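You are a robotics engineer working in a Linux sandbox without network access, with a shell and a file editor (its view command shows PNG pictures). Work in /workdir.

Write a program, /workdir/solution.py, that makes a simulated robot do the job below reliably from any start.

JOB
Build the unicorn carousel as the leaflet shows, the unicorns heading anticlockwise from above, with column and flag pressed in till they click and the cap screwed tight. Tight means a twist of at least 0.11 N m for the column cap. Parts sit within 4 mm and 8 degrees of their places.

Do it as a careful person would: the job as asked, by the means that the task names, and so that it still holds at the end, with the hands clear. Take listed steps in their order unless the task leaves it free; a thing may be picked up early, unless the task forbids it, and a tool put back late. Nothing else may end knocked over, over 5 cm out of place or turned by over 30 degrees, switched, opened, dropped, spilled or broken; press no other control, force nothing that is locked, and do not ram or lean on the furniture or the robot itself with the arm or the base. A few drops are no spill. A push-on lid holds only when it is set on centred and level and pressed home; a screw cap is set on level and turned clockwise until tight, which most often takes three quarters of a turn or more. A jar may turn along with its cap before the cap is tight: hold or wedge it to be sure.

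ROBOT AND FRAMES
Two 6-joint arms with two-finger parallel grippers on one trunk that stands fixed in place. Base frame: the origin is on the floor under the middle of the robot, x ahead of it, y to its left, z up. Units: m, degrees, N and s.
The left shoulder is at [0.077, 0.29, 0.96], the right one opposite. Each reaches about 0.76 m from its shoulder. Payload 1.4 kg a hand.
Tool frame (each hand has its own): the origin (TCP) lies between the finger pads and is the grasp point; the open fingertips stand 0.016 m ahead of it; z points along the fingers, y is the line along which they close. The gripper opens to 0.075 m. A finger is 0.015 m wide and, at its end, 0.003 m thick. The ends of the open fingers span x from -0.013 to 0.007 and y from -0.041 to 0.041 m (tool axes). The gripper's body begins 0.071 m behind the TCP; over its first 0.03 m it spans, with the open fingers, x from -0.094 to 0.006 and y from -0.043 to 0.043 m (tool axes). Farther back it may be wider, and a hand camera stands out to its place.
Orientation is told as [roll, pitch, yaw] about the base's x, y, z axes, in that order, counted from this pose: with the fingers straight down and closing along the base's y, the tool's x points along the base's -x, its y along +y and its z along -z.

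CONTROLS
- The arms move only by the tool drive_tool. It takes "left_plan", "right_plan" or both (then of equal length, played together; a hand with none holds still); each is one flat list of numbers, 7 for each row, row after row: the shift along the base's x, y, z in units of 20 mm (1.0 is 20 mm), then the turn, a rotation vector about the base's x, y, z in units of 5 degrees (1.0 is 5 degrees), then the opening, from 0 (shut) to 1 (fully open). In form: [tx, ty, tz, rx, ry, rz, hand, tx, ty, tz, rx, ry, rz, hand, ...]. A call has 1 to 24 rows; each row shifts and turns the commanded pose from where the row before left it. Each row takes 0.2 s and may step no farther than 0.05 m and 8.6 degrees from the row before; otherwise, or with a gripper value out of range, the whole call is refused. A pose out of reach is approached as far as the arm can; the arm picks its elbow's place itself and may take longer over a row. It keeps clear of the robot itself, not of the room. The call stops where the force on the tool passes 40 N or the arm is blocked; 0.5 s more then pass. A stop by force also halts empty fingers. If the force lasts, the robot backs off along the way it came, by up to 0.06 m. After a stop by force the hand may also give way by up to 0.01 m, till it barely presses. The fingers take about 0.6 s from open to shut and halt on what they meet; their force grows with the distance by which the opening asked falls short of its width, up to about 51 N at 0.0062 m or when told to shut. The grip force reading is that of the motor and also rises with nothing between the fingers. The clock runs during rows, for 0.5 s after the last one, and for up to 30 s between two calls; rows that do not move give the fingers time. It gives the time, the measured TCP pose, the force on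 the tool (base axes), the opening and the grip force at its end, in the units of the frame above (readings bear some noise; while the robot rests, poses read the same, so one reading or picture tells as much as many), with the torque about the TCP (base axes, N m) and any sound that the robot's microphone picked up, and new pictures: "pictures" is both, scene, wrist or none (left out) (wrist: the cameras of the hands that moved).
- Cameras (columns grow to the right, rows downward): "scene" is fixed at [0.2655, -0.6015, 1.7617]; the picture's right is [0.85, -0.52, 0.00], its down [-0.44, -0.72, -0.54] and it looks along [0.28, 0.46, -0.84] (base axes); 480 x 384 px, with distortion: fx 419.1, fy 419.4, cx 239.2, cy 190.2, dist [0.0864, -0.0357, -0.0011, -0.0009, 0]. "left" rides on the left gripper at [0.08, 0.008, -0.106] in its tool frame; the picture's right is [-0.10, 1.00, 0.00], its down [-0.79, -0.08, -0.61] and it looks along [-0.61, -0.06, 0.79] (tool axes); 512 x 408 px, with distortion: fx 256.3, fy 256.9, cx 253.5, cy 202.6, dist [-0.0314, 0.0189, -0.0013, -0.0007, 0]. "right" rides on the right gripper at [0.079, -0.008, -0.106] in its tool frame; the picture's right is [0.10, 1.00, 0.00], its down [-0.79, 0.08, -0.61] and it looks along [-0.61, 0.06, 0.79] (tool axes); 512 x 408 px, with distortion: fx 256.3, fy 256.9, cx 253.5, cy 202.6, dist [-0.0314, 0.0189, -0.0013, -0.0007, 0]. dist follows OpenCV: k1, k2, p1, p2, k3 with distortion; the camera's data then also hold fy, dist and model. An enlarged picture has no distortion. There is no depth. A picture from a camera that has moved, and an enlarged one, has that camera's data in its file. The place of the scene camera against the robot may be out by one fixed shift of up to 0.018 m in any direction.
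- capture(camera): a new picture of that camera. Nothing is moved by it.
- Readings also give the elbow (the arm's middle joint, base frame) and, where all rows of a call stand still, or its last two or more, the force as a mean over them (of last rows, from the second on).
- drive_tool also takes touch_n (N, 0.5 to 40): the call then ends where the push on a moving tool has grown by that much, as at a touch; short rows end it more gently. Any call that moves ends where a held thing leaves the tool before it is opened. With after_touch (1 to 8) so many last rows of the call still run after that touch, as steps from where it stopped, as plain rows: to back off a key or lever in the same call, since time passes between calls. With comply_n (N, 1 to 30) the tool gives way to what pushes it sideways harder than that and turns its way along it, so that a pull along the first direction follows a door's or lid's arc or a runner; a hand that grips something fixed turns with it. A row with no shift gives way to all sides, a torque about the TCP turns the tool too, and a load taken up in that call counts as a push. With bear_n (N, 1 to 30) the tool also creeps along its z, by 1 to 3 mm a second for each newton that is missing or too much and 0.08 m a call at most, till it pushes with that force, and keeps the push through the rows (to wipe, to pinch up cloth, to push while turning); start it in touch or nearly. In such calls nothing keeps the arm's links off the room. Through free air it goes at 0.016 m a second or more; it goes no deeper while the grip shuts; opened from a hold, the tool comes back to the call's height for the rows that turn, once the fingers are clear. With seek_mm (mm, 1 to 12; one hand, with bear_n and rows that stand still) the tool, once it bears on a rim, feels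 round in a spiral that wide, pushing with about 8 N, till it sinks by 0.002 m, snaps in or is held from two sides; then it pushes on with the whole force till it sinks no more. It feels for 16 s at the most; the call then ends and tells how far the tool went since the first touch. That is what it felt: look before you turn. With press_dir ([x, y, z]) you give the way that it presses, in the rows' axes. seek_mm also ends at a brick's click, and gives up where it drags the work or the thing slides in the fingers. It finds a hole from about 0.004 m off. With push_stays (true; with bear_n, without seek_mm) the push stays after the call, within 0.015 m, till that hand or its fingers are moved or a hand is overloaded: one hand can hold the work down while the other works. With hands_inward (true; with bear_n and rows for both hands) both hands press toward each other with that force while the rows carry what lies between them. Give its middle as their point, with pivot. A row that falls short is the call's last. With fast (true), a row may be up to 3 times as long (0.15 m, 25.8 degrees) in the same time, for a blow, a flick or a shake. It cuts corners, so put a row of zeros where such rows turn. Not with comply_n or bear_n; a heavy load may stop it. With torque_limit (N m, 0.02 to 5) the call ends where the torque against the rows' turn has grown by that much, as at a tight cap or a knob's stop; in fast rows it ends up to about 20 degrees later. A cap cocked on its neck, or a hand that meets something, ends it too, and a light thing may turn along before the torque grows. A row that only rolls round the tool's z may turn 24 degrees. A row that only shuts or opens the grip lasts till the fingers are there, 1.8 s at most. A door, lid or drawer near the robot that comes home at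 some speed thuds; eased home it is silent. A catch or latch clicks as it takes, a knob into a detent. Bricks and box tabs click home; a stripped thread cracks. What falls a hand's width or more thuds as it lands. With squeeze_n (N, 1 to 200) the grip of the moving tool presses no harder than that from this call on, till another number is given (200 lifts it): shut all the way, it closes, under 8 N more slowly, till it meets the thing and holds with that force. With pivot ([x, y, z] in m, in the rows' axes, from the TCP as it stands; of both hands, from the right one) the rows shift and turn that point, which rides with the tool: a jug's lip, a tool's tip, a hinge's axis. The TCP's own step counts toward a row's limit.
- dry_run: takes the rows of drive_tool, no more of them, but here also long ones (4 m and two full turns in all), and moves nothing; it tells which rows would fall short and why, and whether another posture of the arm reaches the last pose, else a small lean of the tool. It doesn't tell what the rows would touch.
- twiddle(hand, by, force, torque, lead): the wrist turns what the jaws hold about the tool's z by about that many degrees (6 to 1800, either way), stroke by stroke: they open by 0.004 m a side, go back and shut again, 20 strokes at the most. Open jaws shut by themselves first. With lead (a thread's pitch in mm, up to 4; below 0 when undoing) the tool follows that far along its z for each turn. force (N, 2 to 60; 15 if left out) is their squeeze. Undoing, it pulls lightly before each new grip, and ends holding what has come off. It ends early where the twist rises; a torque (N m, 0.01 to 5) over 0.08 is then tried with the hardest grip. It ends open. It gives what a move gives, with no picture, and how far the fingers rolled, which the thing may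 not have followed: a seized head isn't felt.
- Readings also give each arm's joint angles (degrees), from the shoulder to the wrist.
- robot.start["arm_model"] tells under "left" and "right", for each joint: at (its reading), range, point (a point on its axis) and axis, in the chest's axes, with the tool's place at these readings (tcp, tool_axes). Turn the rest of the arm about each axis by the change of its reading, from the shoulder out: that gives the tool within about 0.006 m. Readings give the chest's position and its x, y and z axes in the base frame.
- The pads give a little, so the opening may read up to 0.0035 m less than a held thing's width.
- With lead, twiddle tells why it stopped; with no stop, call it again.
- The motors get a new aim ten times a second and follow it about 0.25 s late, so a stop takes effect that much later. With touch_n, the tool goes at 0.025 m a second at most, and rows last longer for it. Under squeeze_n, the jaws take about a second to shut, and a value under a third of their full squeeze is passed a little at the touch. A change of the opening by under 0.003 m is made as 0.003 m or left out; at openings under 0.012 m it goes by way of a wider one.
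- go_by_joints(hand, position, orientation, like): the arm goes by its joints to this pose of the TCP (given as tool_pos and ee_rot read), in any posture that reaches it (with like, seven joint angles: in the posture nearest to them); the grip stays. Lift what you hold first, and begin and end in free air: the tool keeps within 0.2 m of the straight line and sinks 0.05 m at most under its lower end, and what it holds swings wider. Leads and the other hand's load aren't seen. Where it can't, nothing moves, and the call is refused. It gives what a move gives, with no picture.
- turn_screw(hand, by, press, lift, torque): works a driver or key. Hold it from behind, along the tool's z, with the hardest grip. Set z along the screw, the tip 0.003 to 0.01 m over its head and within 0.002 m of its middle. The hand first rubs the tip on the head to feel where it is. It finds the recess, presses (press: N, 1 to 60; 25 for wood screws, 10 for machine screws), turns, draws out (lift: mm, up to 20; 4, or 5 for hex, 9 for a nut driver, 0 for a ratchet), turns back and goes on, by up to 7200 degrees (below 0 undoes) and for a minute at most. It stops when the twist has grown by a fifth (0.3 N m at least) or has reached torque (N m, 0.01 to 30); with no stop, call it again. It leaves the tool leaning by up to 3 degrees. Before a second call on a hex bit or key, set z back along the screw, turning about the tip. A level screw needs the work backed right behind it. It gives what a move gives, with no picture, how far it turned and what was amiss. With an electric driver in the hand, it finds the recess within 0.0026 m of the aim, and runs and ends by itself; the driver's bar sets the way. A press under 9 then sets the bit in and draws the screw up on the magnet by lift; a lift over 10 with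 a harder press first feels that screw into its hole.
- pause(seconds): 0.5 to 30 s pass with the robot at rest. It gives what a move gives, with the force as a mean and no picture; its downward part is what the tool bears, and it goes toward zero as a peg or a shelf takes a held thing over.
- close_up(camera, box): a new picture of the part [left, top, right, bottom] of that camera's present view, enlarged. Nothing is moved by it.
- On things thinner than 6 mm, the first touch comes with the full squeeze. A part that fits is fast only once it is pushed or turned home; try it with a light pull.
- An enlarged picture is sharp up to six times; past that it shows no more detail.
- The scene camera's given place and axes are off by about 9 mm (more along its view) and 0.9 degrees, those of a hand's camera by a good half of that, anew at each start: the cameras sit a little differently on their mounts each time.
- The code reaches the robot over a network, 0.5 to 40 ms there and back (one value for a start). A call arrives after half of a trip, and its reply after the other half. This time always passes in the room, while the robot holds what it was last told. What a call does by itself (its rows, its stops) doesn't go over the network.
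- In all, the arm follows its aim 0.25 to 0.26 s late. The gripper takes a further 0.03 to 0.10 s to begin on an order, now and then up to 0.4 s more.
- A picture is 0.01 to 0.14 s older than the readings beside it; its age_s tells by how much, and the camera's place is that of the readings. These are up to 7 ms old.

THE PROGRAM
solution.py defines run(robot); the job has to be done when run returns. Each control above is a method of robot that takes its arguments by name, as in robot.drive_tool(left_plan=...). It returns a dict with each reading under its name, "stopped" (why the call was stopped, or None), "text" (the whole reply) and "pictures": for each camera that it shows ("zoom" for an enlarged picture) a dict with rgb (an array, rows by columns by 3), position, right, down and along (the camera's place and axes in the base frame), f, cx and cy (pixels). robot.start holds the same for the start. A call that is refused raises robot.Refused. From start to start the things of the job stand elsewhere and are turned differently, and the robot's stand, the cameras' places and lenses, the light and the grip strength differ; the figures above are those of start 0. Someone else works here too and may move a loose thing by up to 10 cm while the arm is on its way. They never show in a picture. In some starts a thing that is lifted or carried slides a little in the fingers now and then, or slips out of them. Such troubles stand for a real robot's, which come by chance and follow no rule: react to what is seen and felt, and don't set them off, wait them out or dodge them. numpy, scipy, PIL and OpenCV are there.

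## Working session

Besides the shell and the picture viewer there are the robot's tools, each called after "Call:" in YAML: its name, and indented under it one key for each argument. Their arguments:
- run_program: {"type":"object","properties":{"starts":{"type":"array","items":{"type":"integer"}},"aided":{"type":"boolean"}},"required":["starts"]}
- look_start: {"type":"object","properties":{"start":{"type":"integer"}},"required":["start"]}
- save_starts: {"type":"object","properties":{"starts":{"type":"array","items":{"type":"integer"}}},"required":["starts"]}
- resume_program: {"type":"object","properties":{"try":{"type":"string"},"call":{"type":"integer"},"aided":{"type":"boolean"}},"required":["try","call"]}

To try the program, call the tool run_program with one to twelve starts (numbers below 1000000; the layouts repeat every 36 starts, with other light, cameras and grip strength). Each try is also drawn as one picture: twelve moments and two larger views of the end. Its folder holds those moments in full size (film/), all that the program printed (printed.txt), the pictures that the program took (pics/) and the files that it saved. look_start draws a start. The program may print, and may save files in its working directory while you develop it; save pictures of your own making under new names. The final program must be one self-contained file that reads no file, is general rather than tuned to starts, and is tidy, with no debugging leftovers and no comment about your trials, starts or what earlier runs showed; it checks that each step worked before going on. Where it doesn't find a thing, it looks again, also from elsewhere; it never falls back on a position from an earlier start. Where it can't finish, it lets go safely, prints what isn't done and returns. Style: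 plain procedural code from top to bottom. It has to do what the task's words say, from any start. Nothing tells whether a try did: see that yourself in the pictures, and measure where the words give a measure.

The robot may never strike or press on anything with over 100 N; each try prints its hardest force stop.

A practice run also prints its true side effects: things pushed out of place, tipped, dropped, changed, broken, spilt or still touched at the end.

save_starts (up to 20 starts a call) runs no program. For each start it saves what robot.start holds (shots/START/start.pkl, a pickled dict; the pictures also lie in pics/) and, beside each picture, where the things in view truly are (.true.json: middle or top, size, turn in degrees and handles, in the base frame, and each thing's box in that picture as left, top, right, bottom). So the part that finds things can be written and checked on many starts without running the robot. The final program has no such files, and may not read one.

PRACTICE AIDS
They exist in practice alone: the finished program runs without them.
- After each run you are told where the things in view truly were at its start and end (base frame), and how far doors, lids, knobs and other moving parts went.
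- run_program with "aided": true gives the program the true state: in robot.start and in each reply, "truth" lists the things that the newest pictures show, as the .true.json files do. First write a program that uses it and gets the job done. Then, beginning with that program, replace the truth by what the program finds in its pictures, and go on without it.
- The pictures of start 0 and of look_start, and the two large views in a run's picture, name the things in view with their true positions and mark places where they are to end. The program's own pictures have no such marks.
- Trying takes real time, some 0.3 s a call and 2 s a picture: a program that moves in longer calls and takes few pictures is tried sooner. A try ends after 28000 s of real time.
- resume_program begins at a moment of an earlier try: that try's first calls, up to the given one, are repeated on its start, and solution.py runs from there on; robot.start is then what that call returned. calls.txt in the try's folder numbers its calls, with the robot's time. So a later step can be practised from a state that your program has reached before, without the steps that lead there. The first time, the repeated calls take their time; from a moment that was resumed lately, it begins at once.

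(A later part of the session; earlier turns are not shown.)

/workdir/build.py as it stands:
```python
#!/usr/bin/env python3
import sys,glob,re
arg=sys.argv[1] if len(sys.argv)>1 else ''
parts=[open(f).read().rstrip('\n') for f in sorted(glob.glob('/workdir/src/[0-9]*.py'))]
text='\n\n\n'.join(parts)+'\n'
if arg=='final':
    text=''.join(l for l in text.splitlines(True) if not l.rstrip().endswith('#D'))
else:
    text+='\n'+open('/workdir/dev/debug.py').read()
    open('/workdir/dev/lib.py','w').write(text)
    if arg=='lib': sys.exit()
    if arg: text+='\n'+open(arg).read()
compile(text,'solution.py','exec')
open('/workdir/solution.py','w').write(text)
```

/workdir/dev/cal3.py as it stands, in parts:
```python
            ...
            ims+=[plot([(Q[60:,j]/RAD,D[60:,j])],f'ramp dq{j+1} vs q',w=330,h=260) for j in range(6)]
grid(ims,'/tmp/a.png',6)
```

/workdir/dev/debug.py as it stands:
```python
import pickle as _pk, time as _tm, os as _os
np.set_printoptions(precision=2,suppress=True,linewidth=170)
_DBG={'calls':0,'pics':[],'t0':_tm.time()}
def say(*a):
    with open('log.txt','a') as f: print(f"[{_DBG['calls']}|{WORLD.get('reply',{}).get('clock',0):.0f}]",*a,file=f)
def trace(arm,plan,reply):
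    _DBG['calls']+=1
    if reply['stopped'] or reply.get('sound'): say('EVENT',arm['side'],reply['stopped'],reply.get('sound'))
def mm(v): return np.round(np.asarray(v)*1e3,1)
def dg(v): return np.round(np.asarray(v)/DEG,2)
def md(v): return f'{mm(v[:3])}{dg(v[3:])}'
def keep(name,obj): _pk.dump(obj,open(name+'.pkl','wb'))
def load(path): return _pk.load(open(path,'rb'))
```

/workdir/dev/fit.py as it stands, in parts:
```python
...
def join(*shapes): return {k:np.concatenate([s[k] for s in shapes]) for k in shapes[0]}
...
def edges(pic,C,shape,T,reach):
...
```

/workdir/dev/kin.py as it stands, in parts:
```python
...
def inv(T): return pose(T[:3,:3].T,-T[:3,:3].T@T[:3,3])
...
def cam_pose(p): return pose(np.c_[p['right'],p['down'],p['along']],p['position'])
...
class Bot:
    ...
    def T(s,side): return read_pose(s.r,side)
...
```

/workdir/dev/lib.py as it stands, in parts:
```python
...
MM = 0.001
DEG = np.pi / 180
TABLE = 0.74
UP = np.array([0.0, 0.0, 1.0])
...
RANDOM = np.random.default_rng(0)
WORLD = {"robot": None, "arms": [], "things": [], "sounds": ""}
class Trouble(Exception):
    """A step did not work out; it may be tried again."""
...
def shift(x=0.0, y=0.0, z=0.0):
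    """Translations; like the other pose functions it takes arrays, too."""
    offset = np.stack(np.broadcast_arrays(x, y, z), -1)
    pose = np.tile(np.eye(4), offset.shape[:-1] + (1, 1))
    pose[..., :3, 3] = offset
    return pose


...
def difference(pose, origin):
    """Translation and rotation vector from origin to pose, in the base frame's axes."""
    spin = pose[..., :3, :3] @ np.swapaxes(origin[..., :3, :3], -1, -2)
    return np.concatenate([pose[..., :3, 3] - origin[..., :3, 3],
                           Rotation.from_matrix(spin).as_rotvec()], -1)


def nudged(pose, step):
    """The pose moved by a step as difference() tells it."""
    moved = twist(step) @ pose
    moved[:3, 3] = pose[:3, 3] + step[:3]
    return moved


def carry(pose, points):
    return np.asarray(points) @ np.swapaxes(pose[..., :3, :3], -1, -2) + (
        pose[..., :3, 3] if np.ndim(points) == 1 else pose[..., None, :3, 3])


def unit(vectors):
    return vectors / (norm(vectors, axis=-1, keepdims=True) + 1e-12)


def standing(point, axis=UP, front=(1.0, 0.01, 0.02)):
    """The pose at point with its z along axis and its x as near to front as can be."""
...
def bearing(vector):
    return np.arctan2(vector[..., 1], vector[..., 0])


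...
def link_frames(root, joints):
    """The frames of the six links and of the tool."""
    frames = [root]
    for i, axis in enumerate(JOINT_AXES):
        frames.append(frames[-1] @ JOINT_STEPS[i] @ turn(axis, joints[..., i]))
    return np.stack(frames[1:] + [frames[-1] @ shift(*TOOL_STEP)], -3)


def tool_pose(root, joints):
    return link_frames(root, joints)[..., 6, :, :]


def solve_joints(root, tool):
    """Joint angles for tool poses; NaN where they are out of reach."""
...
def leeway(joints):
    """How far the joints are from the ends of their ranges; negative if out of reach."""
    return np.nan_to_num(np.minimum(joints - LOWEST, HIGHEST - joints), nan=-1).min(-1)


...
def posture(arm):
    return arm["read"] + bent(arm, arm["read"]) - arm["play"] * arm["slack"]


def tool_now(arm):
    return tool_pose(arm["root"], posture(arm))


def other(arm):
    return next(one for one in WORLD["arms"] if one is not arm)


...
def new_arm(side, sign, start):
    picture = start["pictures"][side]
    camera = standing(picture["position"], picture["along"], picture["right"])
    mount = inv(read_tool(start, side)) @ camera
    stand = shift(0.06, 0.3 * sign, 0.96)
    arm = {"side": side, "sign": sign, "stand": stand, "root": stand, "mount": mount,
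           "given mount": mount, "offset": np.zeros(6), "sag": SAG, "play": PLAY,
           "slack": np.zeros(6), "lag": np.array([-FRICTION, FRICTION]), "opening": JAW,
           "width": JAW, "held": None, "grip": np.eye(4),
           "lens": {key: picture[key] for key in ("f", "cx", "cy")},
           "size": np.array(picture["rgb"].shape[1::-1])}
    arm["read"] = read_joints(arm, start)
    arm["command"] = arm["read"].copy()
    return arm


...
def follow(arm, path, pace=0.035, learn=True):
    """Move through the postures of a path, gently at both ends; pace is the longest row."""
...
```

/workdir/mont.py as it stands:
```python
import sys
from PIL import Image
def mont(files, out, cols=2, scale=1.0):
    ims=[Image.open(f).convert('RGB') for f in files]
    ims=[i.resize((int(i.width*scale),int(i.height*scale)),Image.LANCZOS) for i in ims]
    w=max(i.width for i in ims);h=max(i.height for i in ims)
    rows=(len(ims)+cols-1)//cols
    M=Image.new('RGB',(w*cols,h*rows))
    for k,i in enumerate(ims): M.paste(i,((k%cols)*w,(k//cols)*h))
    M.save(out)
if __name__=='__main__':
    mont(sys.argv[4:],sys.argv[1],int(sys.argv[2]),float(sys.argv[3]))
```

```bash
cd /workdir; cat > src/40_shapes.py <<'EOF'
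# --------------------------------------------------------------------------------------- shapes

def lathe(profile, at=(0, 0), hides=True):
    """A turned surface. Rows are r, z and, with a 0, that no edge shows there; up the outside."""
    rows = np.array([(*row, 1)[:3] for row in profile], float)
    points, centres = rows[:, :2] * MM, np.tile(np.array(at) * MM, (len(rows), 1))
    normals = unit(np.diff(points, axis=0)[:, ::-1] * [1, -1])
    outward = unit(np.r_[normals[:1], normals[1:] + normals[:-1], normals[-1:]])
    return {"faces": list(np.c_[centres[1:], points[:-1], points[1:]]) if hides else [],
            "rims": list(np.c_[centres, points, outward][(rows[:, 2] > 0) & (rows[:, 0] > 0)])}


def prism(corners, half, pose=np.eye(4)):
    """A convex plate with its corners (x, z) anticlockwise, from -half to half along y."""
    flat = np.array(corners, float)
    front, back = [carry(pose, np.insert(flat, 1, y, axis=1) * MM) for y in (-half, half)]
    ahead = np.roll(front, -1, axis=0)
    across = unit(back[0] - front[0])
    normals = np.r_[unit(np.cross(across, ahead - front)), [-across, across]]
    levels = np.sum(normals * np.r_[front, front[:1], back[:1]], axis=1)
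    lines = np.r_[np.c_[front, ahead], np.c_[back, np.roll(back, -1, axis=0)], np.c_[front, back]]
    return {"lines": list(lines), "blocks": [np.c_[normals, levels]]}


def rod(radius, low, high, at=(0, 0)):
    """A cylinder to keep clear of: middle, half sizes of its core, and radius."""
    return {"solids": [np.array([*at, (low + high) / 2, 0, 0, (high - low) / 2, radius]) * MM]}


def box(low, high):
    """A box to keep clear of."""
    low, high = np.array(low), np.array(high)
    return {"solids": [np.r_[(low + high) / 2, (high - low) / 2, 0] * MM]}


def plank(low, high):
    """A box that also has an outline."""
    corners = [(low[0], low[2]), (high[0], low[2]), (high[0], high[2]), (low[0], high[2])]
    middle = shift(y=(low[1] + high[1]) / 2 * MM)
    return {**prism(corners, (high[1] - low[1]) / 2, middle), **box(low, high)}


def balls(start, end, radius):
    """A row of spheres that stands for something that is moved."""
    count = int(np.ceil(norm(np.subtract(end, start)) / (1.4 * radius))) + 1
    return {"balls": list(np.c_[np.linspace(start, end, count), np.full(count, radius)] * MM)}


def hoop(span, height, radius):
    angles = np.linspace(0, 2 * np.pi, int(5 * span / radius) + 1, endpoint=False)
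    return {"balls": [np.array([span * np.cos(a), span * np.sin(a), height, radius]) * MM
                      for a in angles]}


def joined(*pieces):
    shape = {key: [row for piece in pieces for row in piece.get(key, [])]
             for key in ("faces", "rims", "lines", "blocks", "solids", "balls")}
    shape["balls"] = np.reshape(shape["balls"], (-1, 4))
    solids = np.reshape(shape["solids"], (-1, 7))
    if len(solids):
        half = solids[:, 3:6] + solids[:, 6:] * [1, 1, 0]
        low, high = (solids[:, :3] - half).min(0), (solids[:, :3] + half).max(0)
        shape.update(middle=(low + high) / 2, radius=norm(high - low) / 2, height=high[2])
    return shape


def new_thing(kind, pose):
    return {"kind": kind, "shape": SHAPES[kind], "pose": pose, "placed": False}


def middle_of(thing):
    return carry(thing["pose"], thing["shape"]["middle"])


def things_of(*kinds):
    return [thing for thing in WORLD["things"] if thing["kind"] in kinds]


def all_but(*things):
    return [thing for thing in WORLD["things"] if not any(thing is one for one in things)]
EOF
cat > src/45_parts.py <<'EOF'
HOLE_CIRCLE = 56
HOLES = [(HOLE_CIRCLE, 0), (0, HOLE_CIRCLE), (-HOLE_CIRCLE, 0), (0, -HOLE_CIRCLE)]

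SHAPES = {
    "base": joined(
        lathe([(0, 0), (62, 0), (62, 17), (59, 20), (4, 20), (4, 44.5), (2.5, 46), (0, 46)]),
        rod(62, 0, 20), rod(4, 20, 46)),
    "deck": joined(
        lathe([(4.3, 0, 0), (75, 0), (75, 15), (25.5, 15), (25.5, 31), (23.45, 31), (22.25, 29.8),
               (22.25, 15, 0), (4.3, 15), (4.3, 0, 0)]),
        *[lathe([(4, 15, 0), (3.1, 15)], hole, hides=False) for hole in HOLES],
        rod(75, 0, 15), rod(25.5, 15, 31), hoop(67.5, 7.5, 8)),
}
EOF
cat > src/50_room.py <<'EOF'
# ------------------------------------------------------------------------------------ clearance

FAR = 0.04
FINGER = joined(*[balls((front, half, z), (back, half, z), radius) for z, front, back, half, radius
                  in [(13.5, 4.5, -4.5, 1.5, 2.5), (8, 4, -10, 2, 3), (0, 3, -18, 2.5, 4),
                      (-10, 2, -29, 3.5, 5), (-23, 0, -42, 6, 7), (-38, -3, -58, 9, 10),
                      (-56, -5, -84, 12, 12)]])["balls"]
PALM = joined(*[balls((-12, y, -82), (-76, y, -82), 17) for y in (-31, 0, 31)],
              balls((-44, 0, -110), (-44, 0, -180), 31), balls((-5, 0, -113), (60, 0, -115), 10),
              balls((87, 0, -115), (87, 0, -115), 24))["balls"]
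LINK_BALLS = [(3, joined(balls((0, 0, 0), (0, 0, 0), 42), balls((-70, 0, 74), (-50, 0, 74), 38))),
              (2, joined(balls((-60, 0, 60), (-60, 0, 220), 38))),
              (1, joined(balls((0, 0, 110), (0, 0, 264), 48)))]
ARM_SOLIDS = [(6, joined(box((-96, -62, -98), (8, 62, -30)), box((-50, -48, -30), (8, 48, 17)),
                         rod(31, -200, -95, (-44, 0)), box((-20, -8, -122), (70, 8, -106)),
                         rod(24, -135, -95, (87, 0)))),
              (3, joined(box((-100, -35, -38), (38, 35, 108)))),
              (2, joined(box((-95, -36, -40), (30, 36, 80)), rod(36, 60, 245, (-60, 0)))),
              (1, joined(rod(45, -40, 300)))]


def arm_balls(arm, joints, opening):
    """Spheres (x, y, z, radius) that fill the hand and the arm at these postures."""
    frames = link_frames(arm["root"], joints)
    finger = FINGER + [0, opening / 2, 0, 0]
    groups = [(6, np.r_[finger, finger * [1, -1, 1, 1], PALM])]
    groups += [(link, shape["balls"]) for link, shape in LINK_BALLS]
    return np.concatenate([moved_balls(frames[..., link, :, :], rows) for link, rows in groups], -2)


def moved_balls(pose, rows):
    centres = carry(pose, rows[:, :3])
    return np.concatenate([centres, np.broadcast_to(rows[:, 3:], centres.shape[:-1] + (1,))], -1)


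def arm_things(arm, joints=None):
    """The arm as obstacles for the other one."""
    frames = link_frames(arm["root"], posture(arm) if joints is None else joints)
    return [{"shape": shape, "pose": frames[link], "berth": 0.02} for link, shape in ARM_SOLIDS]


def gaps(spheres, obstacles):
    """The least distance, up to FAR, from each set of spheres to the table and the obstacles."""
    flat = spheres.reshape(-1, 4)
    order = np.argsort(flat[:, 2] - flat[:, 3])
    centres, radii = flat[order, :3], flat[order, 3]
    lows = centres[:, 2] - radii
    least = np.minimum(lows - TABLE, FAR)
    for thing in obstacles:
        pose, shape, berth = thing["pose"], thing["shape"], thing.get("berth", 0)
        middle, span = middle_of(thing), shape["radius"] + berth + FAR
        count = np.searchsorted(lows, middle[2] + span)
        apart = centres[:count] - middle
        near = np.flatnonzero(np.einsum("ij,ij->i", apart, apart) < (span + radii[:count]) ** 2)
        if not len(near):
            continue
        local = (centres[near] - pose[:3, 3]) @ pose[:3, :3]
        for solid in shape["solids"]:
            x, y, z = (abs(local - solid[:3]) - solid[3:6]).T
            side = (np.hypot(np.maximum(x, 0), np.maximum(y, 0))
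                    + np.minimum(np.maximum(x, y), 0) - solid[6])
            distance = (np.hypot(np.maximum(side, 0), np.maximum(z, 0))
                        + np.minimum(np.maximum(side, z), 0))
            least[near] = np.minimum(least[near], distance - radii[near] - berth)
    result = np.empty(len(flat))
    result[order] = least
    return result.reshape(spheres.shape[:-1]).min(-1)


def room(arm, joints, obstacles=None):
    """The clearance of the arm, and of what it holds, at these postures."""
    if obstacles is None:
        obstacles = all_but(arm["held"]) + arm_things(other(arm))
    spheres = arm_balls(arm, joints, arm["width"])
    if arm["held"]:
        load = moved_balls(tool_pose(arm["root"], joints) @ arm["grip"],
                           arm["held"]["shape"]["balls"])
        spheres = np.concatenate([spheres, load], -2)
    return gaps(spheres, obstacles)


def free_way(arm, start, end, margins):
    """Whether the straight way between two postures is clear; near its ends less room will do."""
    distance = 0.45 * abs(end - start).max()
    part = np.linspace(0, 1, int(distance / 0.012) + 2)
    needed = np.minimum.reduce([margins[0] + 0.12 * distance * part, np.full(len(part), 0.022),
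                                margins[1] + 0.12 * distance * (1 - part)])
    return (room(arm, start + part[:, None] * (end - start)) > needed).all()


def find_way(arm, goal):
    """A clear path to a posture, by way of up to two others, or None."""
    start = posture(arm)
    first, last = np.minimum(room(arm, np.array([start, goal])) - 2 * MM, 0.022)
    if free_way(arm, start, goal, (first, last)):
        return [goal]
    for spread in (12, 25, 45):
        part = RANDOM.uniform(0, 1, (150, 1))
        stops = start + part * (goal - start) + RANDOM.normal(0, spread * DEG, (150, 6))
        for end, rows in ((start, stops[:30]), (goal, stops[30:60])):
            rise = shift(*RANDOM.uniform((-0.08, -0.04, 0), (0.03, 0.04, 0.16), (30, 3)).T)
            rows[:] = solve_joints(arm["root"], rise @ tool_pose(arm["root"], end))
        stops = stops[leeway(stops) > 0]
        stops = stops[room(arm, stops) > 0.028]
        outward, onward = norm(stops - start, axis=1), norm(stops - goal, axis=1)
        starts, ends = [], []
        for i in np.argsort(outward + onward)[:45]:
            leaves = free_way(arm, start, stops[i], (first, 1))
            arrives = free_way(arm, stops[i], goal, (1, last))
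            if leaves and arrives:
                return [stops[i], goal]
            starts += [i] * leaves
            ends += [i] * arrives
        pairs = sorted(itertools.product(starts, ends), key=lambda pair: outward[pair[0]]
                       + norm(stops[pair[0]] - stops[pair[1]]) + onward[pair[1]])
        for i, j in pairs[:30]:
            if free_way(arm, stops[i], stops[j], (1, 1)):
                return [stops[i], stops[j], goal]
    return None


def travel(arm, goal):
    path = find_way(arm, goal)
    if path is None:
        raise Trouble(f"no clear way for the {arm['side']} arm")
    follow(arm, path)
EOF
cat > src/60_vision.py <<'EOF'
# ------------------------------------------------------------------------------ fitting outlines

def snap(arm, centre=None, radius=1.0):
    """An undistorted picture from the hand's camera, enlarged round a point if one is given."""
    camera, lens, size = tool_now(arm) @ arm["mount"], arm["lens"], arm["size"]
    local = UP if centre is None else carry(inv(camera), centre)
    span = 2 * radius * lens["f"] * norm(local) / local[2] ** 2
    half = size / 2 * np.clip(span / size[1], 1 / 6, 1)
    middle = np.clip(local[:2] / local[2] * lens["f"] + [lens["cx"], lens["cy"]], half, size - half)
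    corners = np.r_[middle - half, middle + half].tolist()
    told = WORLD["robot"].close_up(camera=arm["side"], box=corners)["pictures"]["zoom"]
    own = arm_balls(arm, posture(arm), arm["width"])[:2 * len(FINGER) + 12]
    picture = {"rgb": told["rgb"], "f": told["f"], "centre": np.array([told["cx"], told["cy"]]),
               "pose": camera, "arm": arm,
               "smooth": cv2.GaussianBlur(told["rgb"].astype(np.float32), (0, 0), 0.8),
               "hands": np.r_[own, arm_balls(other(arm), posture(other(arm)), other(arm)["width"])]}
    snapped(picture, told)  #D
    return picture


def pixels(picture, points):
    local = carry(inv(picture["pose"]), points)
    return local[..., :2] / np.maximum(local[..., 2:], MM) * picture["f"] + picture["centre"]


def rays(picture, spots):
    flat = (np.asarray(spots, float) - picture["centre"]) / picture["f"]
    return unit(np.insert(flat, 2, 1, axis=-1)) @ picture["pose"][:3, :3].T


def on_level(picture, spots, height):
    """Where the rays through these pixels meet a level plane."""
    eye, along = picture["pose"][:3, 3], rays(picture, spots)
    return eye + along * (height - eye[2]) / np.minimum(along[..., 2:], -0.01)


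def hidden_by_shape(shape, points, eye):
    """Which points, in the shape's frame, it hides from the eye."""
    way, hidden = eye - points, np.zeros(len(points), bool)
    with np.errstate(all="ignore"):
        for cx, cy, r0, z0, r1, z1 in shape["faces"]:
            x, y = points[:, 0] - cx, points[:, 1] - cy
            if abs(z1 - z0) < 1e-6:
                t = (z0 - points[:, 2]) / way[:, 2]
                r = np.hypot(x + t * way[:, 0], y + t * way[:, 1])
                hidden |= (t > 0) & (t < 1) & ((r - r0) * (r - r1) < 0)
                continue
            slope = (r1 - r0) / (z1 - z0)
            r, growth = r0 + slope * (points[:, 2] - z0), slope * way[:, 2]
            a = way[:, 0] ** 2 + way[:, 1] ** 2 - growth ** 2
            b = x * way[:, 0] + y * way[:, 1] - r * growth
            root = np.sqrt(b * b - a * (x * x + y * y - r * r))
            for t in ((-b - root) / a, (-b + root) / a):
                z = points[:, 2] + t * way[:, 2]
                hidden |= (t > 0) & (t < 1) & ((z - z0) * (z - z1) < 0)
        for planes in shape["blocks"]:
            rate = way @ planes[:, :3].T + 1e-12
            t = (planes[:, 3] - 0.2 * MM - points @ planes[:, :3].T) / rate
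            hidden |= np.where(rate < 0, t, 0).max(1) < np.where(rate > 0, t, 1).min(1)
    return hidden


def hidden_by_balls(spheres, points, eye):
    way, centres = points - eye, spheres[:, :3] - eye
    length, dots = np.sum(way ** 2, axis=-1)[..., None], way @ centres.T
    t = np.clip(dots / length, 0, 1)
    return (np.sum(centres ** 2, axis=1) - 2 * t * dots + t * t * length
            < spheres[:, 3] ** 2).any(-1)


def hidden_by_things(things, points, eye):
    hidden = np.zeros(len(points), bool)
    for thing in things:
        bound = np.r_[middle_of(thing), thing["shape"]["radius"]][None]
        near = hidden_by_balls(bound, points, eye) & ~hidden
        if near.any():
            back = inv(thing["pose"])
            hidden[near] = hidden_by_shape(thing["shape"], carry(back, points[near]),
                                           carry(back, eye))
    return hidden


def outline(shape, eye, gap):
    """Points and tangents of the edges that the shape shows to the eye, in its own frame."""
    rows = []
    for cx, cy, r, z, out, up in shape["rims"]:
        count = int(np.clip(2 * np.pi * r / gap, 12, 120))
        c, s = [f(np.arange(count) * 2 * np.pi / count) for f in (np.cos, np.sin)]
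        rows.append(np.c_[cx + r * c, cy + r * s, z + 0 * c, -s, c, 0 * c,
                          out * c, out * s, up + 0 * c])
    lines = [np.r_[ends, 0, 0, 0] for ends in shape["lines"]]
    for cx, cy, r0, z0, r1, z1 in shape["faces"]:
        if z1 - z0 > 2 * MM:
            slope = (r1 - r0) / (z1 - z0)
            cosine = (r0 + slope * (eye[2] - z0)) / (np.hypot(eye[0] - cx, eye[1] - cy) + 1e-9)
            for sign in (1, -1) if abs(cosine) < 0.95 else ():
                angle = bearing(eye - [cx, cy, 0]) + sign * np.arccos(cosine)
                c, s = np.cos(angle), np.sin(angle)
                lines.append(np.array([cx + r0 * c, cy + r0 * s, z0,
                                       cx + r1 * c, cy + r1 * s, z1, c, s, -slope]))
    for row in lines:
        way = row[3:6] - row[:3]
        count = int(np.clip(norm(way) / gap, 1, 60))
        points = row[:3] + way * (np.arange(count)[:, None] + 0.5) / count
        rows.append(np.c_[points, np.tile(np.r_[unit(way), row[6:]], (count, 1))])
    rows = np.concatenate(rows)
    rows = rows[~hidden_by_shape(shape, rows[:, :3] + 0.25 * MM * rows[:, 6:], eye)]
    return rows[:, :3], rows[:, 3:6]


def drawn(picture, thing):
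    """The visible points of a thing's outline: in its frame, in the picture, and their normals."""
    pose, eye = thing["pose"], picture["pose"][:3, 3]
    gap = 5 * norm(middle_of(thing) - eye) / picture["f"]
    local, tangents = outline(thing["shape"], carry(inv(pose), eye), gap)
    points = carry(pose, local)
    spots = pixels(picture, points)
    along = unit(pixels(picture, carry(pose, local + 1e-4 * tangents)) - spots)
    keep = (spots > 4).all(1) & (spots < np.array(picture["rgb"].shape[1::-1]) - 5).all(1)
    keep &= ~hidden_by_balls(picture["hands"], points, eye)
    others = [one for one in all_but(thing, thing.get("original")) if one.get("sure")]
    keep[keep] = ~hidden_by_things(others, points[keep] + 0.3 * MM * unit(eye - points[keep]), eye)
    return local[keep], spots[keep], along[keep] @ [[0, 1], [-1, 0]]


def sample(image, spots):
    return cv2.remap(image, *spots.astype(np.float32).transpose(2, 0, 1), cv2.INTER_LINEAR,
                     borderMode=cv2.BORDER_REPLICATE)


def best_slide(picture, thing, reach):
    """The shift in pixels, up to reach, that lays a thing's outline best on the edges."""
    if "edges" not in picture:
        gx, gy = [cv2.Sobel(picture["smooth"], -1, *way, scale=0.125) for way in ((1, 0), (0, 1))]
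        xx, xy, yy = (gx * gx).sum(2), (gx * gy).sum(2), (gy * gy).sum(2)
        picture["edges"] = [
            cv2.GaussianBlur(((xx * c * c + 2 * xy * c * s + yy * s * s) / (xx + yy + 25)) ** 3,
                             (0, 0), 1.3)
            for c, s in [(float(np.cos(a)), float(np.sin(a))) for a in np.arange(12) * np.pi / 12]]
    maps = [np.pad(edges, reach) for edges in picture["edges"]]
    _, spots, normals = drawn(picture, thing)
    size = 2 * reach + 1
    score = np.zeros((size, size), np.float32)
    for (x, y), way in zip(np.round(spots).astype(int),
                           np.round(bearing(normals) * 12 / np.pi).astype(int) % 12):
        score += maps[way][y:y + size, x:x + size]
    away = np.linspace(-1, 1, size) ** 2
    score = (score + 1e-6) * (1 - 0.12 * (away + away[:, None]))
    return np.array(np.unravel_index(score.argmax(), score.shape))[::-1] - reach


def find_edges(picture, thing, reach, slide=0):
    """For each point of the outline, the three strongest edges across it."""
    local, spots, normals = drawn(picture, thing)
    if len(local) < 5:
        return None
    steps = np.arange(-reach - 1, reach + 1.01, 0.5)
    across = (spots + slide)[:, None] + steps[:, None] * normals[:, None]
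    along = normals[:, None, ::-1] * [1, -1]
    profile = sum(sample(picture["smooth"], across + k * along) for k in (-1, 0, 1)) / 3
    slope = cv2.GaussianBlur(norm(profile[:, 2:] - profile[:, :-2], axis=2), (5, 1), 1)
    before, here, after = slope[:, :-2], slope[:, 1:-1], slope[:, 2:]
    peaks = np.where((here > before) & (here >= after), here, 0)
    top = np.arange(len(local))[:, None], np.argsort(-peaks, axis=1)[:, :3]
    offsets = steps[2:-2] + 0.25 * (before - after) / np.minimum(before - 2 * here + after, -1e-6)
    power = peaks[top]
    found = power > np.maximum(2.5, 0.2 * power[:, :1])
    levels = np.where(found, offsets[top], 1e3) + np.sum(normals * (spots + slide), 1)[:, None]
    return {"picture": picture, "thing": thing, "local": local, "normals": normals,
            "levels": levels, "power": power * found, "slide": slide}


def misfit(cue, slide=0):
    """How far each point of the outline lies from its nearest edge, and how strong that is."""
    spots = pixels(cue["picture"], carry(cue["thing"]["pose"], cue["local"])) + slide
    errors = np.sum(cue["normals"] * spots, 1)[:, None] - cue["levels"]
    nearest = np.arange(len(errors)), abs(errors).argmin(1)
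    return errors[nearest], cue["power"][nearest]


def near(subject, shifts, turns, pose=None, reference=None):
    """A belief that a thing or camera has a pose, maybe relative to another, within mm and deg."""
    spread = np.r_[np.broadcast_to(shifts, 3) * MM, np.broadcast_to(turns, 3) * DEG]
    return subject, reference, subject["pose"].copy() if pose is None else pose, spread


def improve(cues, beliefs, scale):
    """One Gauss-Newton step on the poses that the beliefs are about; gives the information."""
    free = list({id(belief[0]): belief[0] for belief in beliefs}.values())
    slots = {id(one): slice(6 * i, 6 * i + 6) for i, one in enumerate(free)}
    rows, errors = [], []

    def add(error, blocks):
        row = np.zeros((len(error), 6 * len(free)))
        for one, block in blocks:
            if id(one) in slots:
                row[:, slots[id(one)]] = block
        rows.append(row)
        errors.append(error)

    for cue in cues:
        picture, thing, normals = cue["picture"], cue["thing"], cue["normals"]
        error, power = misfit(cue, cue["slide"])
        weight = (np.sqrt(np.minimum(power / 12, 1) * min(1, 80 / len(error)))
                  / (1 + (error / scale) ** 2))
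        error = error - np.sum(normals * cue["slide"], 1)
        cue["slide"] = 0
        points = carry(thing["pose"], cue["local"])
        local = carry(inv(picture["pose"]), points)
        pull = np.c_[normals, -np.sum(normals * local[:, :2], 1) / local[:, 2]]
        pull = pull * (weight * picture["f"] / local[:, 2])[:, None] @ picture["pose"][:3, :3].T
        add(weight * error, [(one, sign * np.c_[pull, np.cross(points - one["pose"][:3, 3], pull)])
                             for one, sign in ((thing, 1), (picture, -1))])
    for subject, reference, pose, spread in beliefs:
        expected = pose if reference is None else reference["pose"] @ pose
        own = np.kron(np.eye(2), expected[:3, :3].T) / spread[:, None]
        blocks = [(subject, own)]
        if reference is not None:
            lever = np.eye(6)
            lever[:3, 3:] = np.cross(np.eye(3), expected[:3, 3] - reference["pose"][:3, 3]).T
            blocks.append((reference, -own @ lever))
        add(own @ difference(subject["pose"], expected), blocks)
    matrix = np.concatenate(rows)
    information = matrix.T @ matrix
    step = -np.linalg.solve(information, matrix.T @ np.concatenate(errors))
    for one in free:
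        one["pose"] = nudged(one["pose"], step[slots[id(one)]])
    return information


def fit(pictures, searches, beliefs):
    """Lay outlines on the pictures' edges. searches: each thing and how far off it may be.

    Each thing's "match" then tells, for each picture, the share of its outline that fits.
    """
    cues = []
    for picture, (thing, doubt) in itertools.product(pictures, searches):
        scale = picture["f"] / norm(middle_of(thing) - picture["pose"][:3, 3])
        slide = best_slide(picture, thing, int(np.clip(doubt * scale, 2, 110))) if doubt else 0
        cues.append(find_edges(picture, thing, 8, slide))
    for reach, scales in ((0, (5, 5, 4)), (8, (4, 3, 2)), (5, (2, 1.5, 1)), (3, (0.8, 0.8))):
        if reach:
            cues = [find_edges(picture, thing, reach)
                    for picture, (thing, _) in itertools.product(pictures, searches)]
        for scale in scales:
            information = improve([cue for cue in cues if cue], beliefs, scale)
    for i, (thing, _) in enumerate(searches):
        own = cues[i::len(searches)]
        thing["match"] = np.array([np.mean(abs(misfit(cue)[0]) < 1.2) if cue else 0 for cue in own])
        thing["points"] = np.array([len(cue["local"]) if cue else 0 for cue in own])
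    fitted(pictures, searches, cues)  #D
    return information
EOF
cat >> dev/debug.py <<'EOF'
def slim(p): return {**{k:p[k] for k in ('rgb','f','centre','hands')},'pose':p['pose'].copy(),'side':p['arm']['side'] if 'arm' in p else p['side'],'n':p.get('n',-1)}
def fat(p):
    p=dict(p);p['smooth']=cv2.GaussianBlur(p['rgb'].astype(np.float32),(0,0),.8);p['pose']=p['pose'].copy()
    for a in WORLD['arms']:
        if a['side']==p['side']: p['arm']=a
    return p
def snapped(p,told):
    _DBG['calls']+=1;p['n']=_DBG['calls'];a=p['arm']
    p['drift']=difference(standing(told['position'],told['along'],told['right']),tool_pose(a['stand'],a['read'])@a['given mount'])
    if _DBG.get('keep'): _DBG['pics'].append(slim(p))
def overlay(p,things,z=1.5,text=''):
    im=cv2.resize(p['rgb'],None,fx=z,fy=z,interpolation=cv2.INTER_CUBIC)
    for k,t in enumerate(things):
        for x in drawn(p,t)[1]: cv2.circle(im,tuple(np.round(((x+.5)*z-.5)*16).astype(int).tolist()),13,[(255,255,0),(0,255,0),(0,255,255),(255,0,0)][k%4],-1,cv2.LINE_AA,4)
    im=np.ascontiguousarray(im[::-1,::-1]);cv2.putText(im,text,(4,16),0,.5,(255,255,0),1,cv2.LINE_AA)
    return im
def fitted(pictures,searches,cues):
    _DBG['cues']=cues
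    if _DBG.get('draw'):
        _os.makedirs('fit',exist_ok=True)
        for i,p in enumerate(pictures):
            ts=[t for t,_ in searches]
            cv2.imwrite(f"fit/{p.get('n',0):04d}.jpg",overlay(p,ts,1,f"{p.get('n')} "+' '.join(f"{t['kind']}:{t['match'][i]:.2f}" for t in ts))[:,:,::-1])
def grid(ims,cols=3,scale=1,out='/tmp/a.png'):
    ims=[cv2.resize(np.ascontiguousarray(i),None,fx=scale,fy=scale,interpolation=cv2.INTER_CUBIC if scale>1 else cv2.INTER_AREA) for i in ims]
    h=max(i.shape[0] for i in ims);w=max(i.shape[1] for i in ims);M=np.zeros(((len(ims)+cols-1)//cols*h,cols*w,3),np.uint8)
    for k,i in enumerate(ims): M[k//cols*h:k//cols*h+i.shape[0],k%cols*w:k%cols*w+i.shape[1]]=i
    cv2.imwrite(out,M[:,:,::-1])
EOF
cat > dev/pfit.py <<'EOF'
from lib import *
import kin
def old(p): return fat(dict(rgb=p['rgb'],f=p['f'],centre=np.array([p['cx'],p['cy']]),pose=kin.cam_pose(p),hands=np.zeros((1,4)),side=p['cam']))
def pfit(pics,make,par,pose,fixed=(),cam=(10,3),obj=None,rounds=4,doubt=.03,sig=1.):
    """make(par)->shape; joint GN over parameters and poses by finite differences of the outline"""
    t={'kind':'x','shape':make(par),'pose':pose,'placed':False};names=[k for k in par if k not in fixed]
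    bel=[near(p,*cam) for p in pics]+([near(t,*obj)] if obj else [])
    for it in range(rounds):
        t['shape']=make(par);fit(pics,[(t,doubt if it==0 else 0)],bel)
        rows=[];errs=[];n=len(pics);N=6*n+6+len(names)
        for i,p in enumerate(pics):
            c=find_edges(p,t,4 if it<rounds-1 else 3)
            if not c: continue
            e,pw=misfit(c);w=np.sqrt(np.minimum(pw/12,1))/(1+(e/(2 if it<rounds-1 else 1))**2)
            P=carry(t['pose'],c['local']);u=pixels(p,P);J=np.zeros((len(e),N));nn=c['normals']
            for k in range(6):
                d=np.zeros(6);d[k]=1e-6
                J[:,6*i+k]=np.sum(nn*(pixels({**p,'pose':nudged(p['pose'],d)},P)-u),1)/1e-6
                J[:,6*n+k]=np.sum(nn*(pixels(p,carry(nudged(t['pose'],d),c['local']))-u),1)/1e-6
            eye=carry(inv(t['pose']),p['pose'][:3,3]);gap=5*norm(middle_of(t)-p['pose'][:3,3])/p['f']
            for k,name in enumerate(names):
                L,_=outline(make({**par,name:par[name]+.002}),eye,gap);D=norm(c['local'][:,None]-L[None],axis=2);j=D.argmin(1);ok=D.min(1)<1e-5
                J[:,6*n+6+k]=ok*np.sum(nn*(pixels(p,carry(t['pose'],L[j]))-u),1)/.002
            rows.append(J*w[:,None]);errs.append(e*w)
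        for i,b in enumerate(bel):
            own=np.kron(np.eye(2),b[2][:3,:3].T)/b[3][:,None];J=np.zeros((6,N));J[:,6*i:6*i+6]=own;rows.append(J*2);errs.append(2*own@difference(b[0]['pose'],b[2]))
        J=np.zeros((N,N));J[6*n+6:,6*n+6:]=np.eye(len(names))/sig
        if not obj: J[6*n:6*n+6,6*n:6*n+6]=np.eye(6)*1e7
        rows.append(J);errs.append(np.zeros(N));A=np.concatenate(rows);C=inv(A.T@A);x=-C@A.T@np.concatenate(errs)
        for k,name in enumerate(names): par[name]+=x[6*n+6+k]
        for i,p in enumerate(pics): p['pose']=nudged(p['pose'],x[6*i:6*i+6])
        t['pose']=nudged(t['pose'],x[6*n:6*n+6])
    t['shape']=make(par);fit(pics,[(t,0)],bel)
    print('match',t['match'],{k:(round(float(par[k]),2),round(float(np.sqrt(C[6*n+6+i,6*n+6+i])),2)) for i,k in enumerate(names)},'pose',mm(t['pose'][:3,3]),t['pose'][:3,2].round(3))
    return t
EOF
./build.py lib; cd dev; python3 - <<'EOF'
from pfit import *
L=load('../runs/010_start0/log.pkl');L4=load('../runs/004_start0/log.pkl')
pics=[old(p) for p in L[0:3]+L4[4:6]]
mk=lambda q:joined(lathe([(0,0),(62,0),(62,q['h1']),(q['r1'],q['h2']),(q['rp'],q['h2']),(q['rp'],q['h3']),(q['r4'],46),(0,46)]),rod(62,0,46))
t=pfit(pics,mk,dict(h1=17,r1=59,h2=20,rp=4,h3=44.5,r4=2.5),shift(.592,-.027,.74),rounds=6)
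grid([overlay(p,[t],1) for p in pics[:3]],3)
EOF
```

```text
match [0.5373 0.6459 0.4878 0.6981 0.3971] {'h1': (16.45, 0.15), 'r1': (59.96, 0.07), 'h2': (19.29, 0.11), 'rp': (3.77, 0.05), 'h3': (45.25, 0.16), 'r4': (3.19, 0.13)} pose [592. -27. 740.] [-0. -0.  1.]
```

View /tmp/a.png

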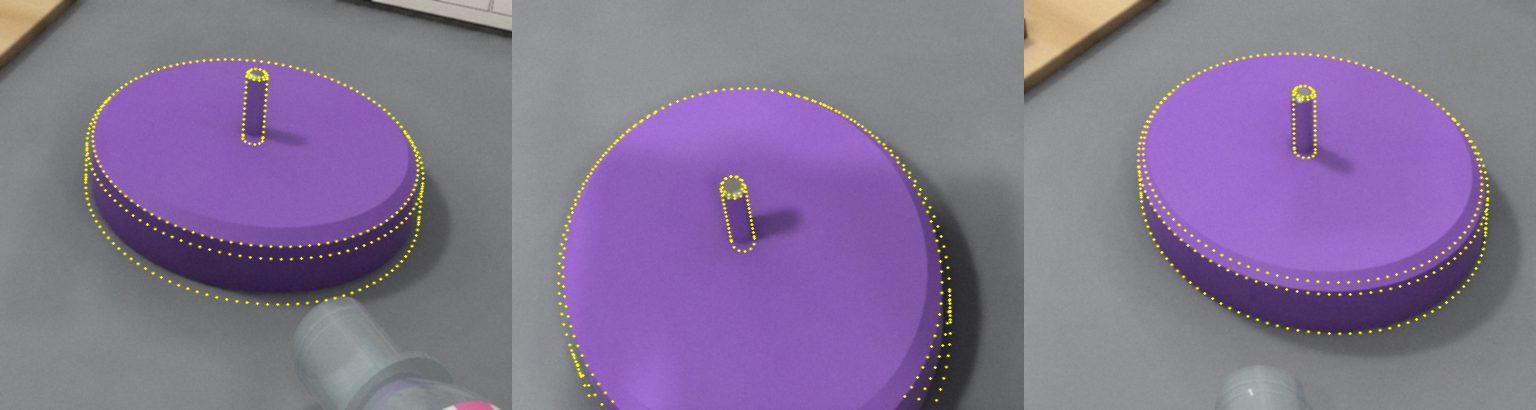

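```bash
cd /workdir/dev; python3 - <<'EOF'
from pfit import *
L=load('../runs/010_start0/log.pkl');L4=load('../runs/004_start0/log.pkl')
pics=[old(p) for p in L[0:3]+L4[4:6]]
mk=lambda q:joined(lathe([(0,0),(62,0),(62,q['h1']),(q['r1'],q['h2']),(q['rp'],q['h2']),(q['rp'],q['h3']),(q['r4'],46),(0,46)]),rod(62,0,46))
t=pfit(pics,mk,dict(h1=16,r1=58,h2=20,rp=4,h3=44.5,r4=2.5),shift(.592,-.027,.74),rounds=8,cam=(15,3))
grid([overlay(p,[t],1) for p in pics[:3]],3)
EOF
```

```text
match [0.4618 0.8297 0.4024 0.713  0.8801] {'h1': (16.64, 0.11), 'r1': (58.08, 0.04), 'h2': (21.0, 0.1), 'rp': (3.86, 0.04), 'h3': (43.85, 0.18), 'r4': (3.37, 0.11)} pose [592. -27. 740.] [-0. -0.  1.]
```

View /tmp/a.png

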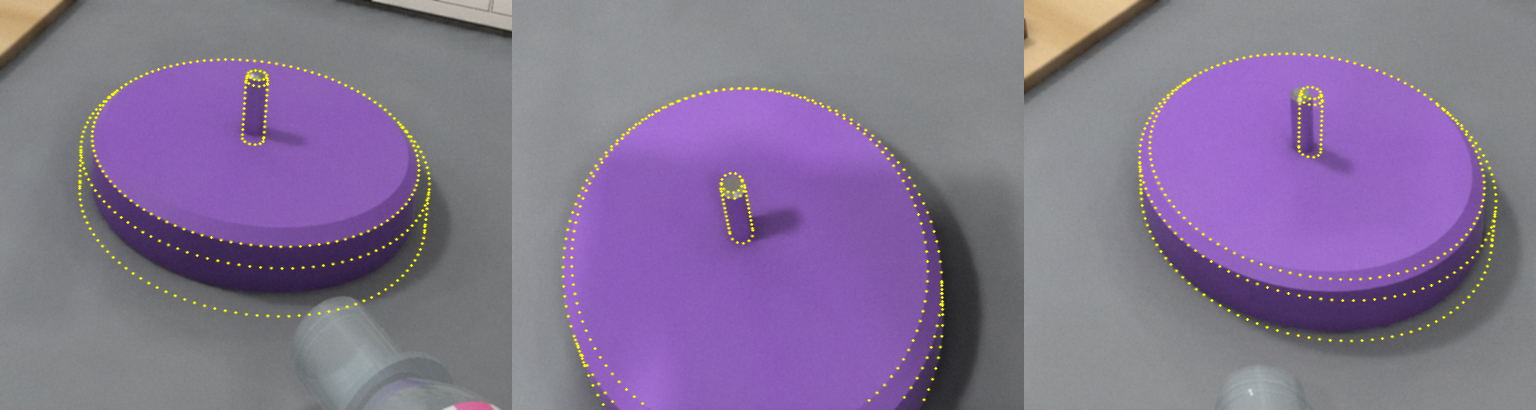

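```bash
cd /workdir/dev; cat >> pfit.py <<'EOF'
def prefit(pics,shape,pose,doubt=.03,cam=(15,3),scales=(.9,.93,.96,.98,1,1.02,1.04,1.07,1.1)):
    t={'kind':'x','shape':shape,'pose':pose,'placed':False}
    for p in pics:
        C=p['pose'].copy();best=(-1,)
        for s in scales:
            p['pose']=C.copy();p['pose'][:3,3]=middle_of(t)+s*(C[:3,3]-middle_of(t));fit([p],[(t,doubt)],[near(p,*cam)])
            if t['match'][0]>best[0]: best=(t['match'][0],s,p['pose'])
        p['pose']=best[2];print(np.round(best[:2],2),end=' ')
    print()
EOF
python3 - <<'EOF'
from pfit import *
L=load('../runs/010_start0/log.pkl');L4=load('../runs/004_start0/log.pkl')
pics=[old(p) for p in L[0:3]+L4[4:6]]
mk=lambda q:joined(lathe([(0,0),(62,0),(62,q['h1']),(q['r1'],q['h2']),(q['rp'],q['h2']),(q['rp'],q['h3']),(q['r4'],46),(0,46)]),rod(62,0,46))
par=dict(h1=16,r1=58,h2=20,rp=4,h3=44.5,r4=2.5);T=shift(.592,-.027,.74)
prefit(pics,mk(par),T)
t=pfit(pics,mk,par,T,rounds=6,cam=(15,3),doubt=0)
ims=[overlay(p,[t],1) for p in pics[:3]]
pics=[old(p) for p in L[3:6]+L4[6:8]]
mk=lambda q:joined(lathe([(q['ri'],0,0),(q['R'],0),(q['R'],10),(q['rc'],10),(q['ri'],q['hc']),(q['ri'],0,0)]),rod(25,0,10))
par=dict(R=24.7,ri=4.5,rc=5.7,hc=8.8);T=shift(.679,-.226,.749)
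prefit(pics,mk(par),T)
t=pfit(pics,mk,par,T,rounds=6,cam=(15,3),doubt=0,fixed=['R'])
grid(ims+[overlay(p,[t],1) for p in pics[:3]],3)
EOF
```

```text
[0.45 0.96] [0.77 1.  ] [0.78 1.07] [0.86 1.02] [0.78 1.02] 
match [0.4646 0.8478 0.9134 0.8846 0.8937] {'h1': (17.17, 0.08), 'r1': (58.05, 0.03), 'h2': (21.4, 0.08), 'rp': (3.89, 0.03), 'h3': (44.43, 0.13), 'r4': (2.82, 0.08)} pose [592. -27. 740.] [-0. -0.  1.]
[0.88 0.96] [0.72 1.02] [0.82 0.96] [0.83 0.96] [0.71 1.04] 
match [0.9286 0.787  0.879  0.84   0.7546] {'ri': (4.21, 0.02), 'rc': (5.61, 0.03), 'hc': (8.59, 0.04)} pose [ 679. -226.  749.] [-0.  0.  1.]
```

View /tmp/a.png

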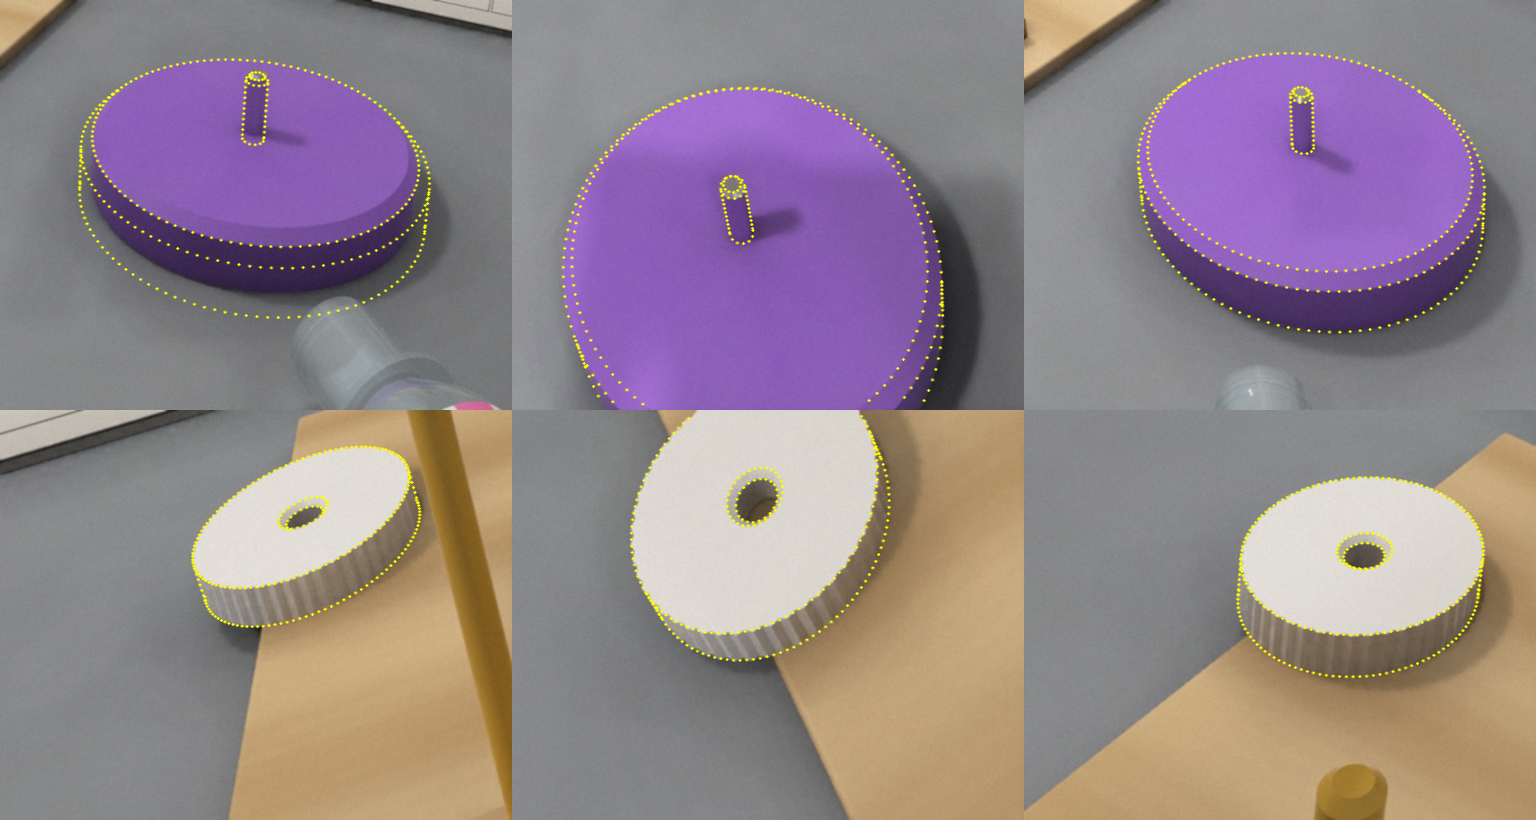

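```bash
cd /workdir/dev; python3 - <<'EOF'
from pfit import *
L=load('../runs/010_start0/log.pkl');L4=load('../runs/004_start0/log.pkl')
pics=[old(p) for p in L[0:3]+L4[4:6]]
mk=lambda q:joined(lathe([(0,0),(62,0),(62,q['h1']),(q['r1'],q['h2']),(q['rp'],q['h2']),(q['rp'],q['h3']),(q['r4'],46),(0,46)]),rod(62,0,46))
par=dict(h1=18,r1=58,h2=22,rp=3.9,h3=44.5,r4=2.7);T=shift(.592,-.027,.74)
prefit(pics,mk(par),T,cam=(30,5))
t=pfit(pics,mk,par,T,rounds=6,cam=(30,5),doubt=0)
EOF
cd ..; python3 - <<'EOF'
import json,glob,numpy as np,pickle
for s in range(0,20):
    st=pickle.load(open(f'shots/{s}/start.pkl','rb'))
    d={}
    for f in glob.glob(f'shots/{s}/pics/*.true.json'):
        for t in json.load(open(f))['things']: d.setdefault(t['name'],t)
    print(s,st['left_tool_pos'],st['right_tool_pos'],st['left_ee_rot'][2],st['right_ee_rot'][2],d.get('carousel base',{}).get('centre'),st['chest position'][2])
EOF
```

```text
[0.46 0.96] [0.81 1.02] [0.89 1.02] [0.86 1.02] [0.79 1.02] 
match [0.4663 0.8375 0.9164 0.8894 0.8934] {'h1': (17.21, 0.08), 'r1': (58.05, 0.03), 'h2': (21.44, 0.08), 'rp': (3.89, 0.03), 'h3': (44.46, 0.13), 'r4': (2.81, 0.08)} pose [592. -27. 740.] [-0.  0.  1.]
0 [0.3027, 0.1351, 0.9614] [0.266, -0.4587, 0.995] -0.6 -0.6 [0.592, -0.027, 0.763] 0.9598
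1 [0.3153, 0.116, 0.9615] [0.3489, -0.1813, 0.9618] -0.3 0.3 [0.593, 0.006, 0.763] 0.9598
2 [0.3237, 0.0857, 0.9616] [0.2993, -0.5488, 0.9632] -0.2 -0.5 [0.52, -0.035, 0.763] 0.96
3 [0.3218, 0.0896, 0.962] [0.3272, -0.2208, 0.9926] -0.3 0.4 [0.374, -0.037, 0.763] 0.9602
4 [0.3553, 0.3032, 0.9612] [0.2996, -0.4047, 0.958] -0.1 -0.6 [0.495, 0.124, 0.763] 0.9601
5 [0.3157, 0.114, 0.9609] [0.3211, -0.2272, 1.0289] -0.2 0.3 [0.47, -0.022, 0.763] 0.96
6 [0.3169, 0.0966, 0.9625] [0.321, -0.2277, 1.0178] -0.8 0.3 [0.39, 0.0, 0.763] 0.9601
7 [0.256, 0.0902, 1.0014] [0.2924, -0.1608, 1.0127] -0.5 0.2 [0.531, 0.02, 0.763] 0.9601
8 [0.3515, 0.1788, 0.9621] [0.2824, -0.4281, 0.9923] -0.4 -0.5 [0.55, 0.011, 0.763] 0.9599
9 [0.2877, 0.418, 0.9593] [0.318, -0.2332, 1.0096] 0.4 0.3 [0.463, -0.008, 0.763] 0.96
10 [0.3073, 0.1243, 0.9614] [0.2558, -0.47, 1.0079] -0.5 -0.5 [0.43, 0.024, 0.763] 0.9596
11 [0.3228, 0.2314, 1.0149] [0.2878, -0.4222, 0.958] -0.3 -0.5 [0.408, 0.065, 0.763] 0.96
12 [0.2999, 0.146, 0.9609] [0.3161, -0.102, 0.9617] -0.3 0.5 [0.44, 0.05, 0.763] 0.9601
13 [0.307, 0.1276, 0.991] [0.3533, -0.175, 0.9616] -0.7 0.3 [0.427, -0.037, 0.763] 0.96
14 [0.3221, 0.2266, 1.0092] [0.3114, -0.1152, 0.962] -0.3 0.7 [0.488, 0.08, 0.763] 0.9599
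15 [0.3257, 0.2275, 0.9604] [0.2615, -0.0778, 0.9964] -0.3 0.9 [0.37, 0.115, 0.763] 0.9599
16 [0.3531, 0.1786, 0.9611] [0.3168, -0.103, 0.9616] -0.4 0.6 [0.421, 0.021, 0.763] 0.96
17 [0.3128, 0.1105, 0.9618] [0.2432, -0.4865, 0.993] -0.7 -0.5 [0.47, -0.051, 0.763] 0.9601
18 [0.2731, 0.0057, 0.9621] [0.3105, -0.3506, 0.9607] -0.7 1.0 [0.359, -0.103, 0.763] 0.9599
19 [0.3031, 0.1389, 0.9611] [0.2603, -0.4666, 0.9592] -0.3 -0.5 [0.561, -0.001, 0.763] 0.9599
```

```bash
cd /workdir; python3 mont.py /tmp/a.png 5 0.6 $(for i in 0 1 2 3 4 5 6 7 8 9; do echo shots/$i/pics/000_left.png; done) $(for i in 10 11 12 13 14 15 16 17 18 19; do echo shots/$i/pics/000_right.png; done)
```

```text
(no output)
```

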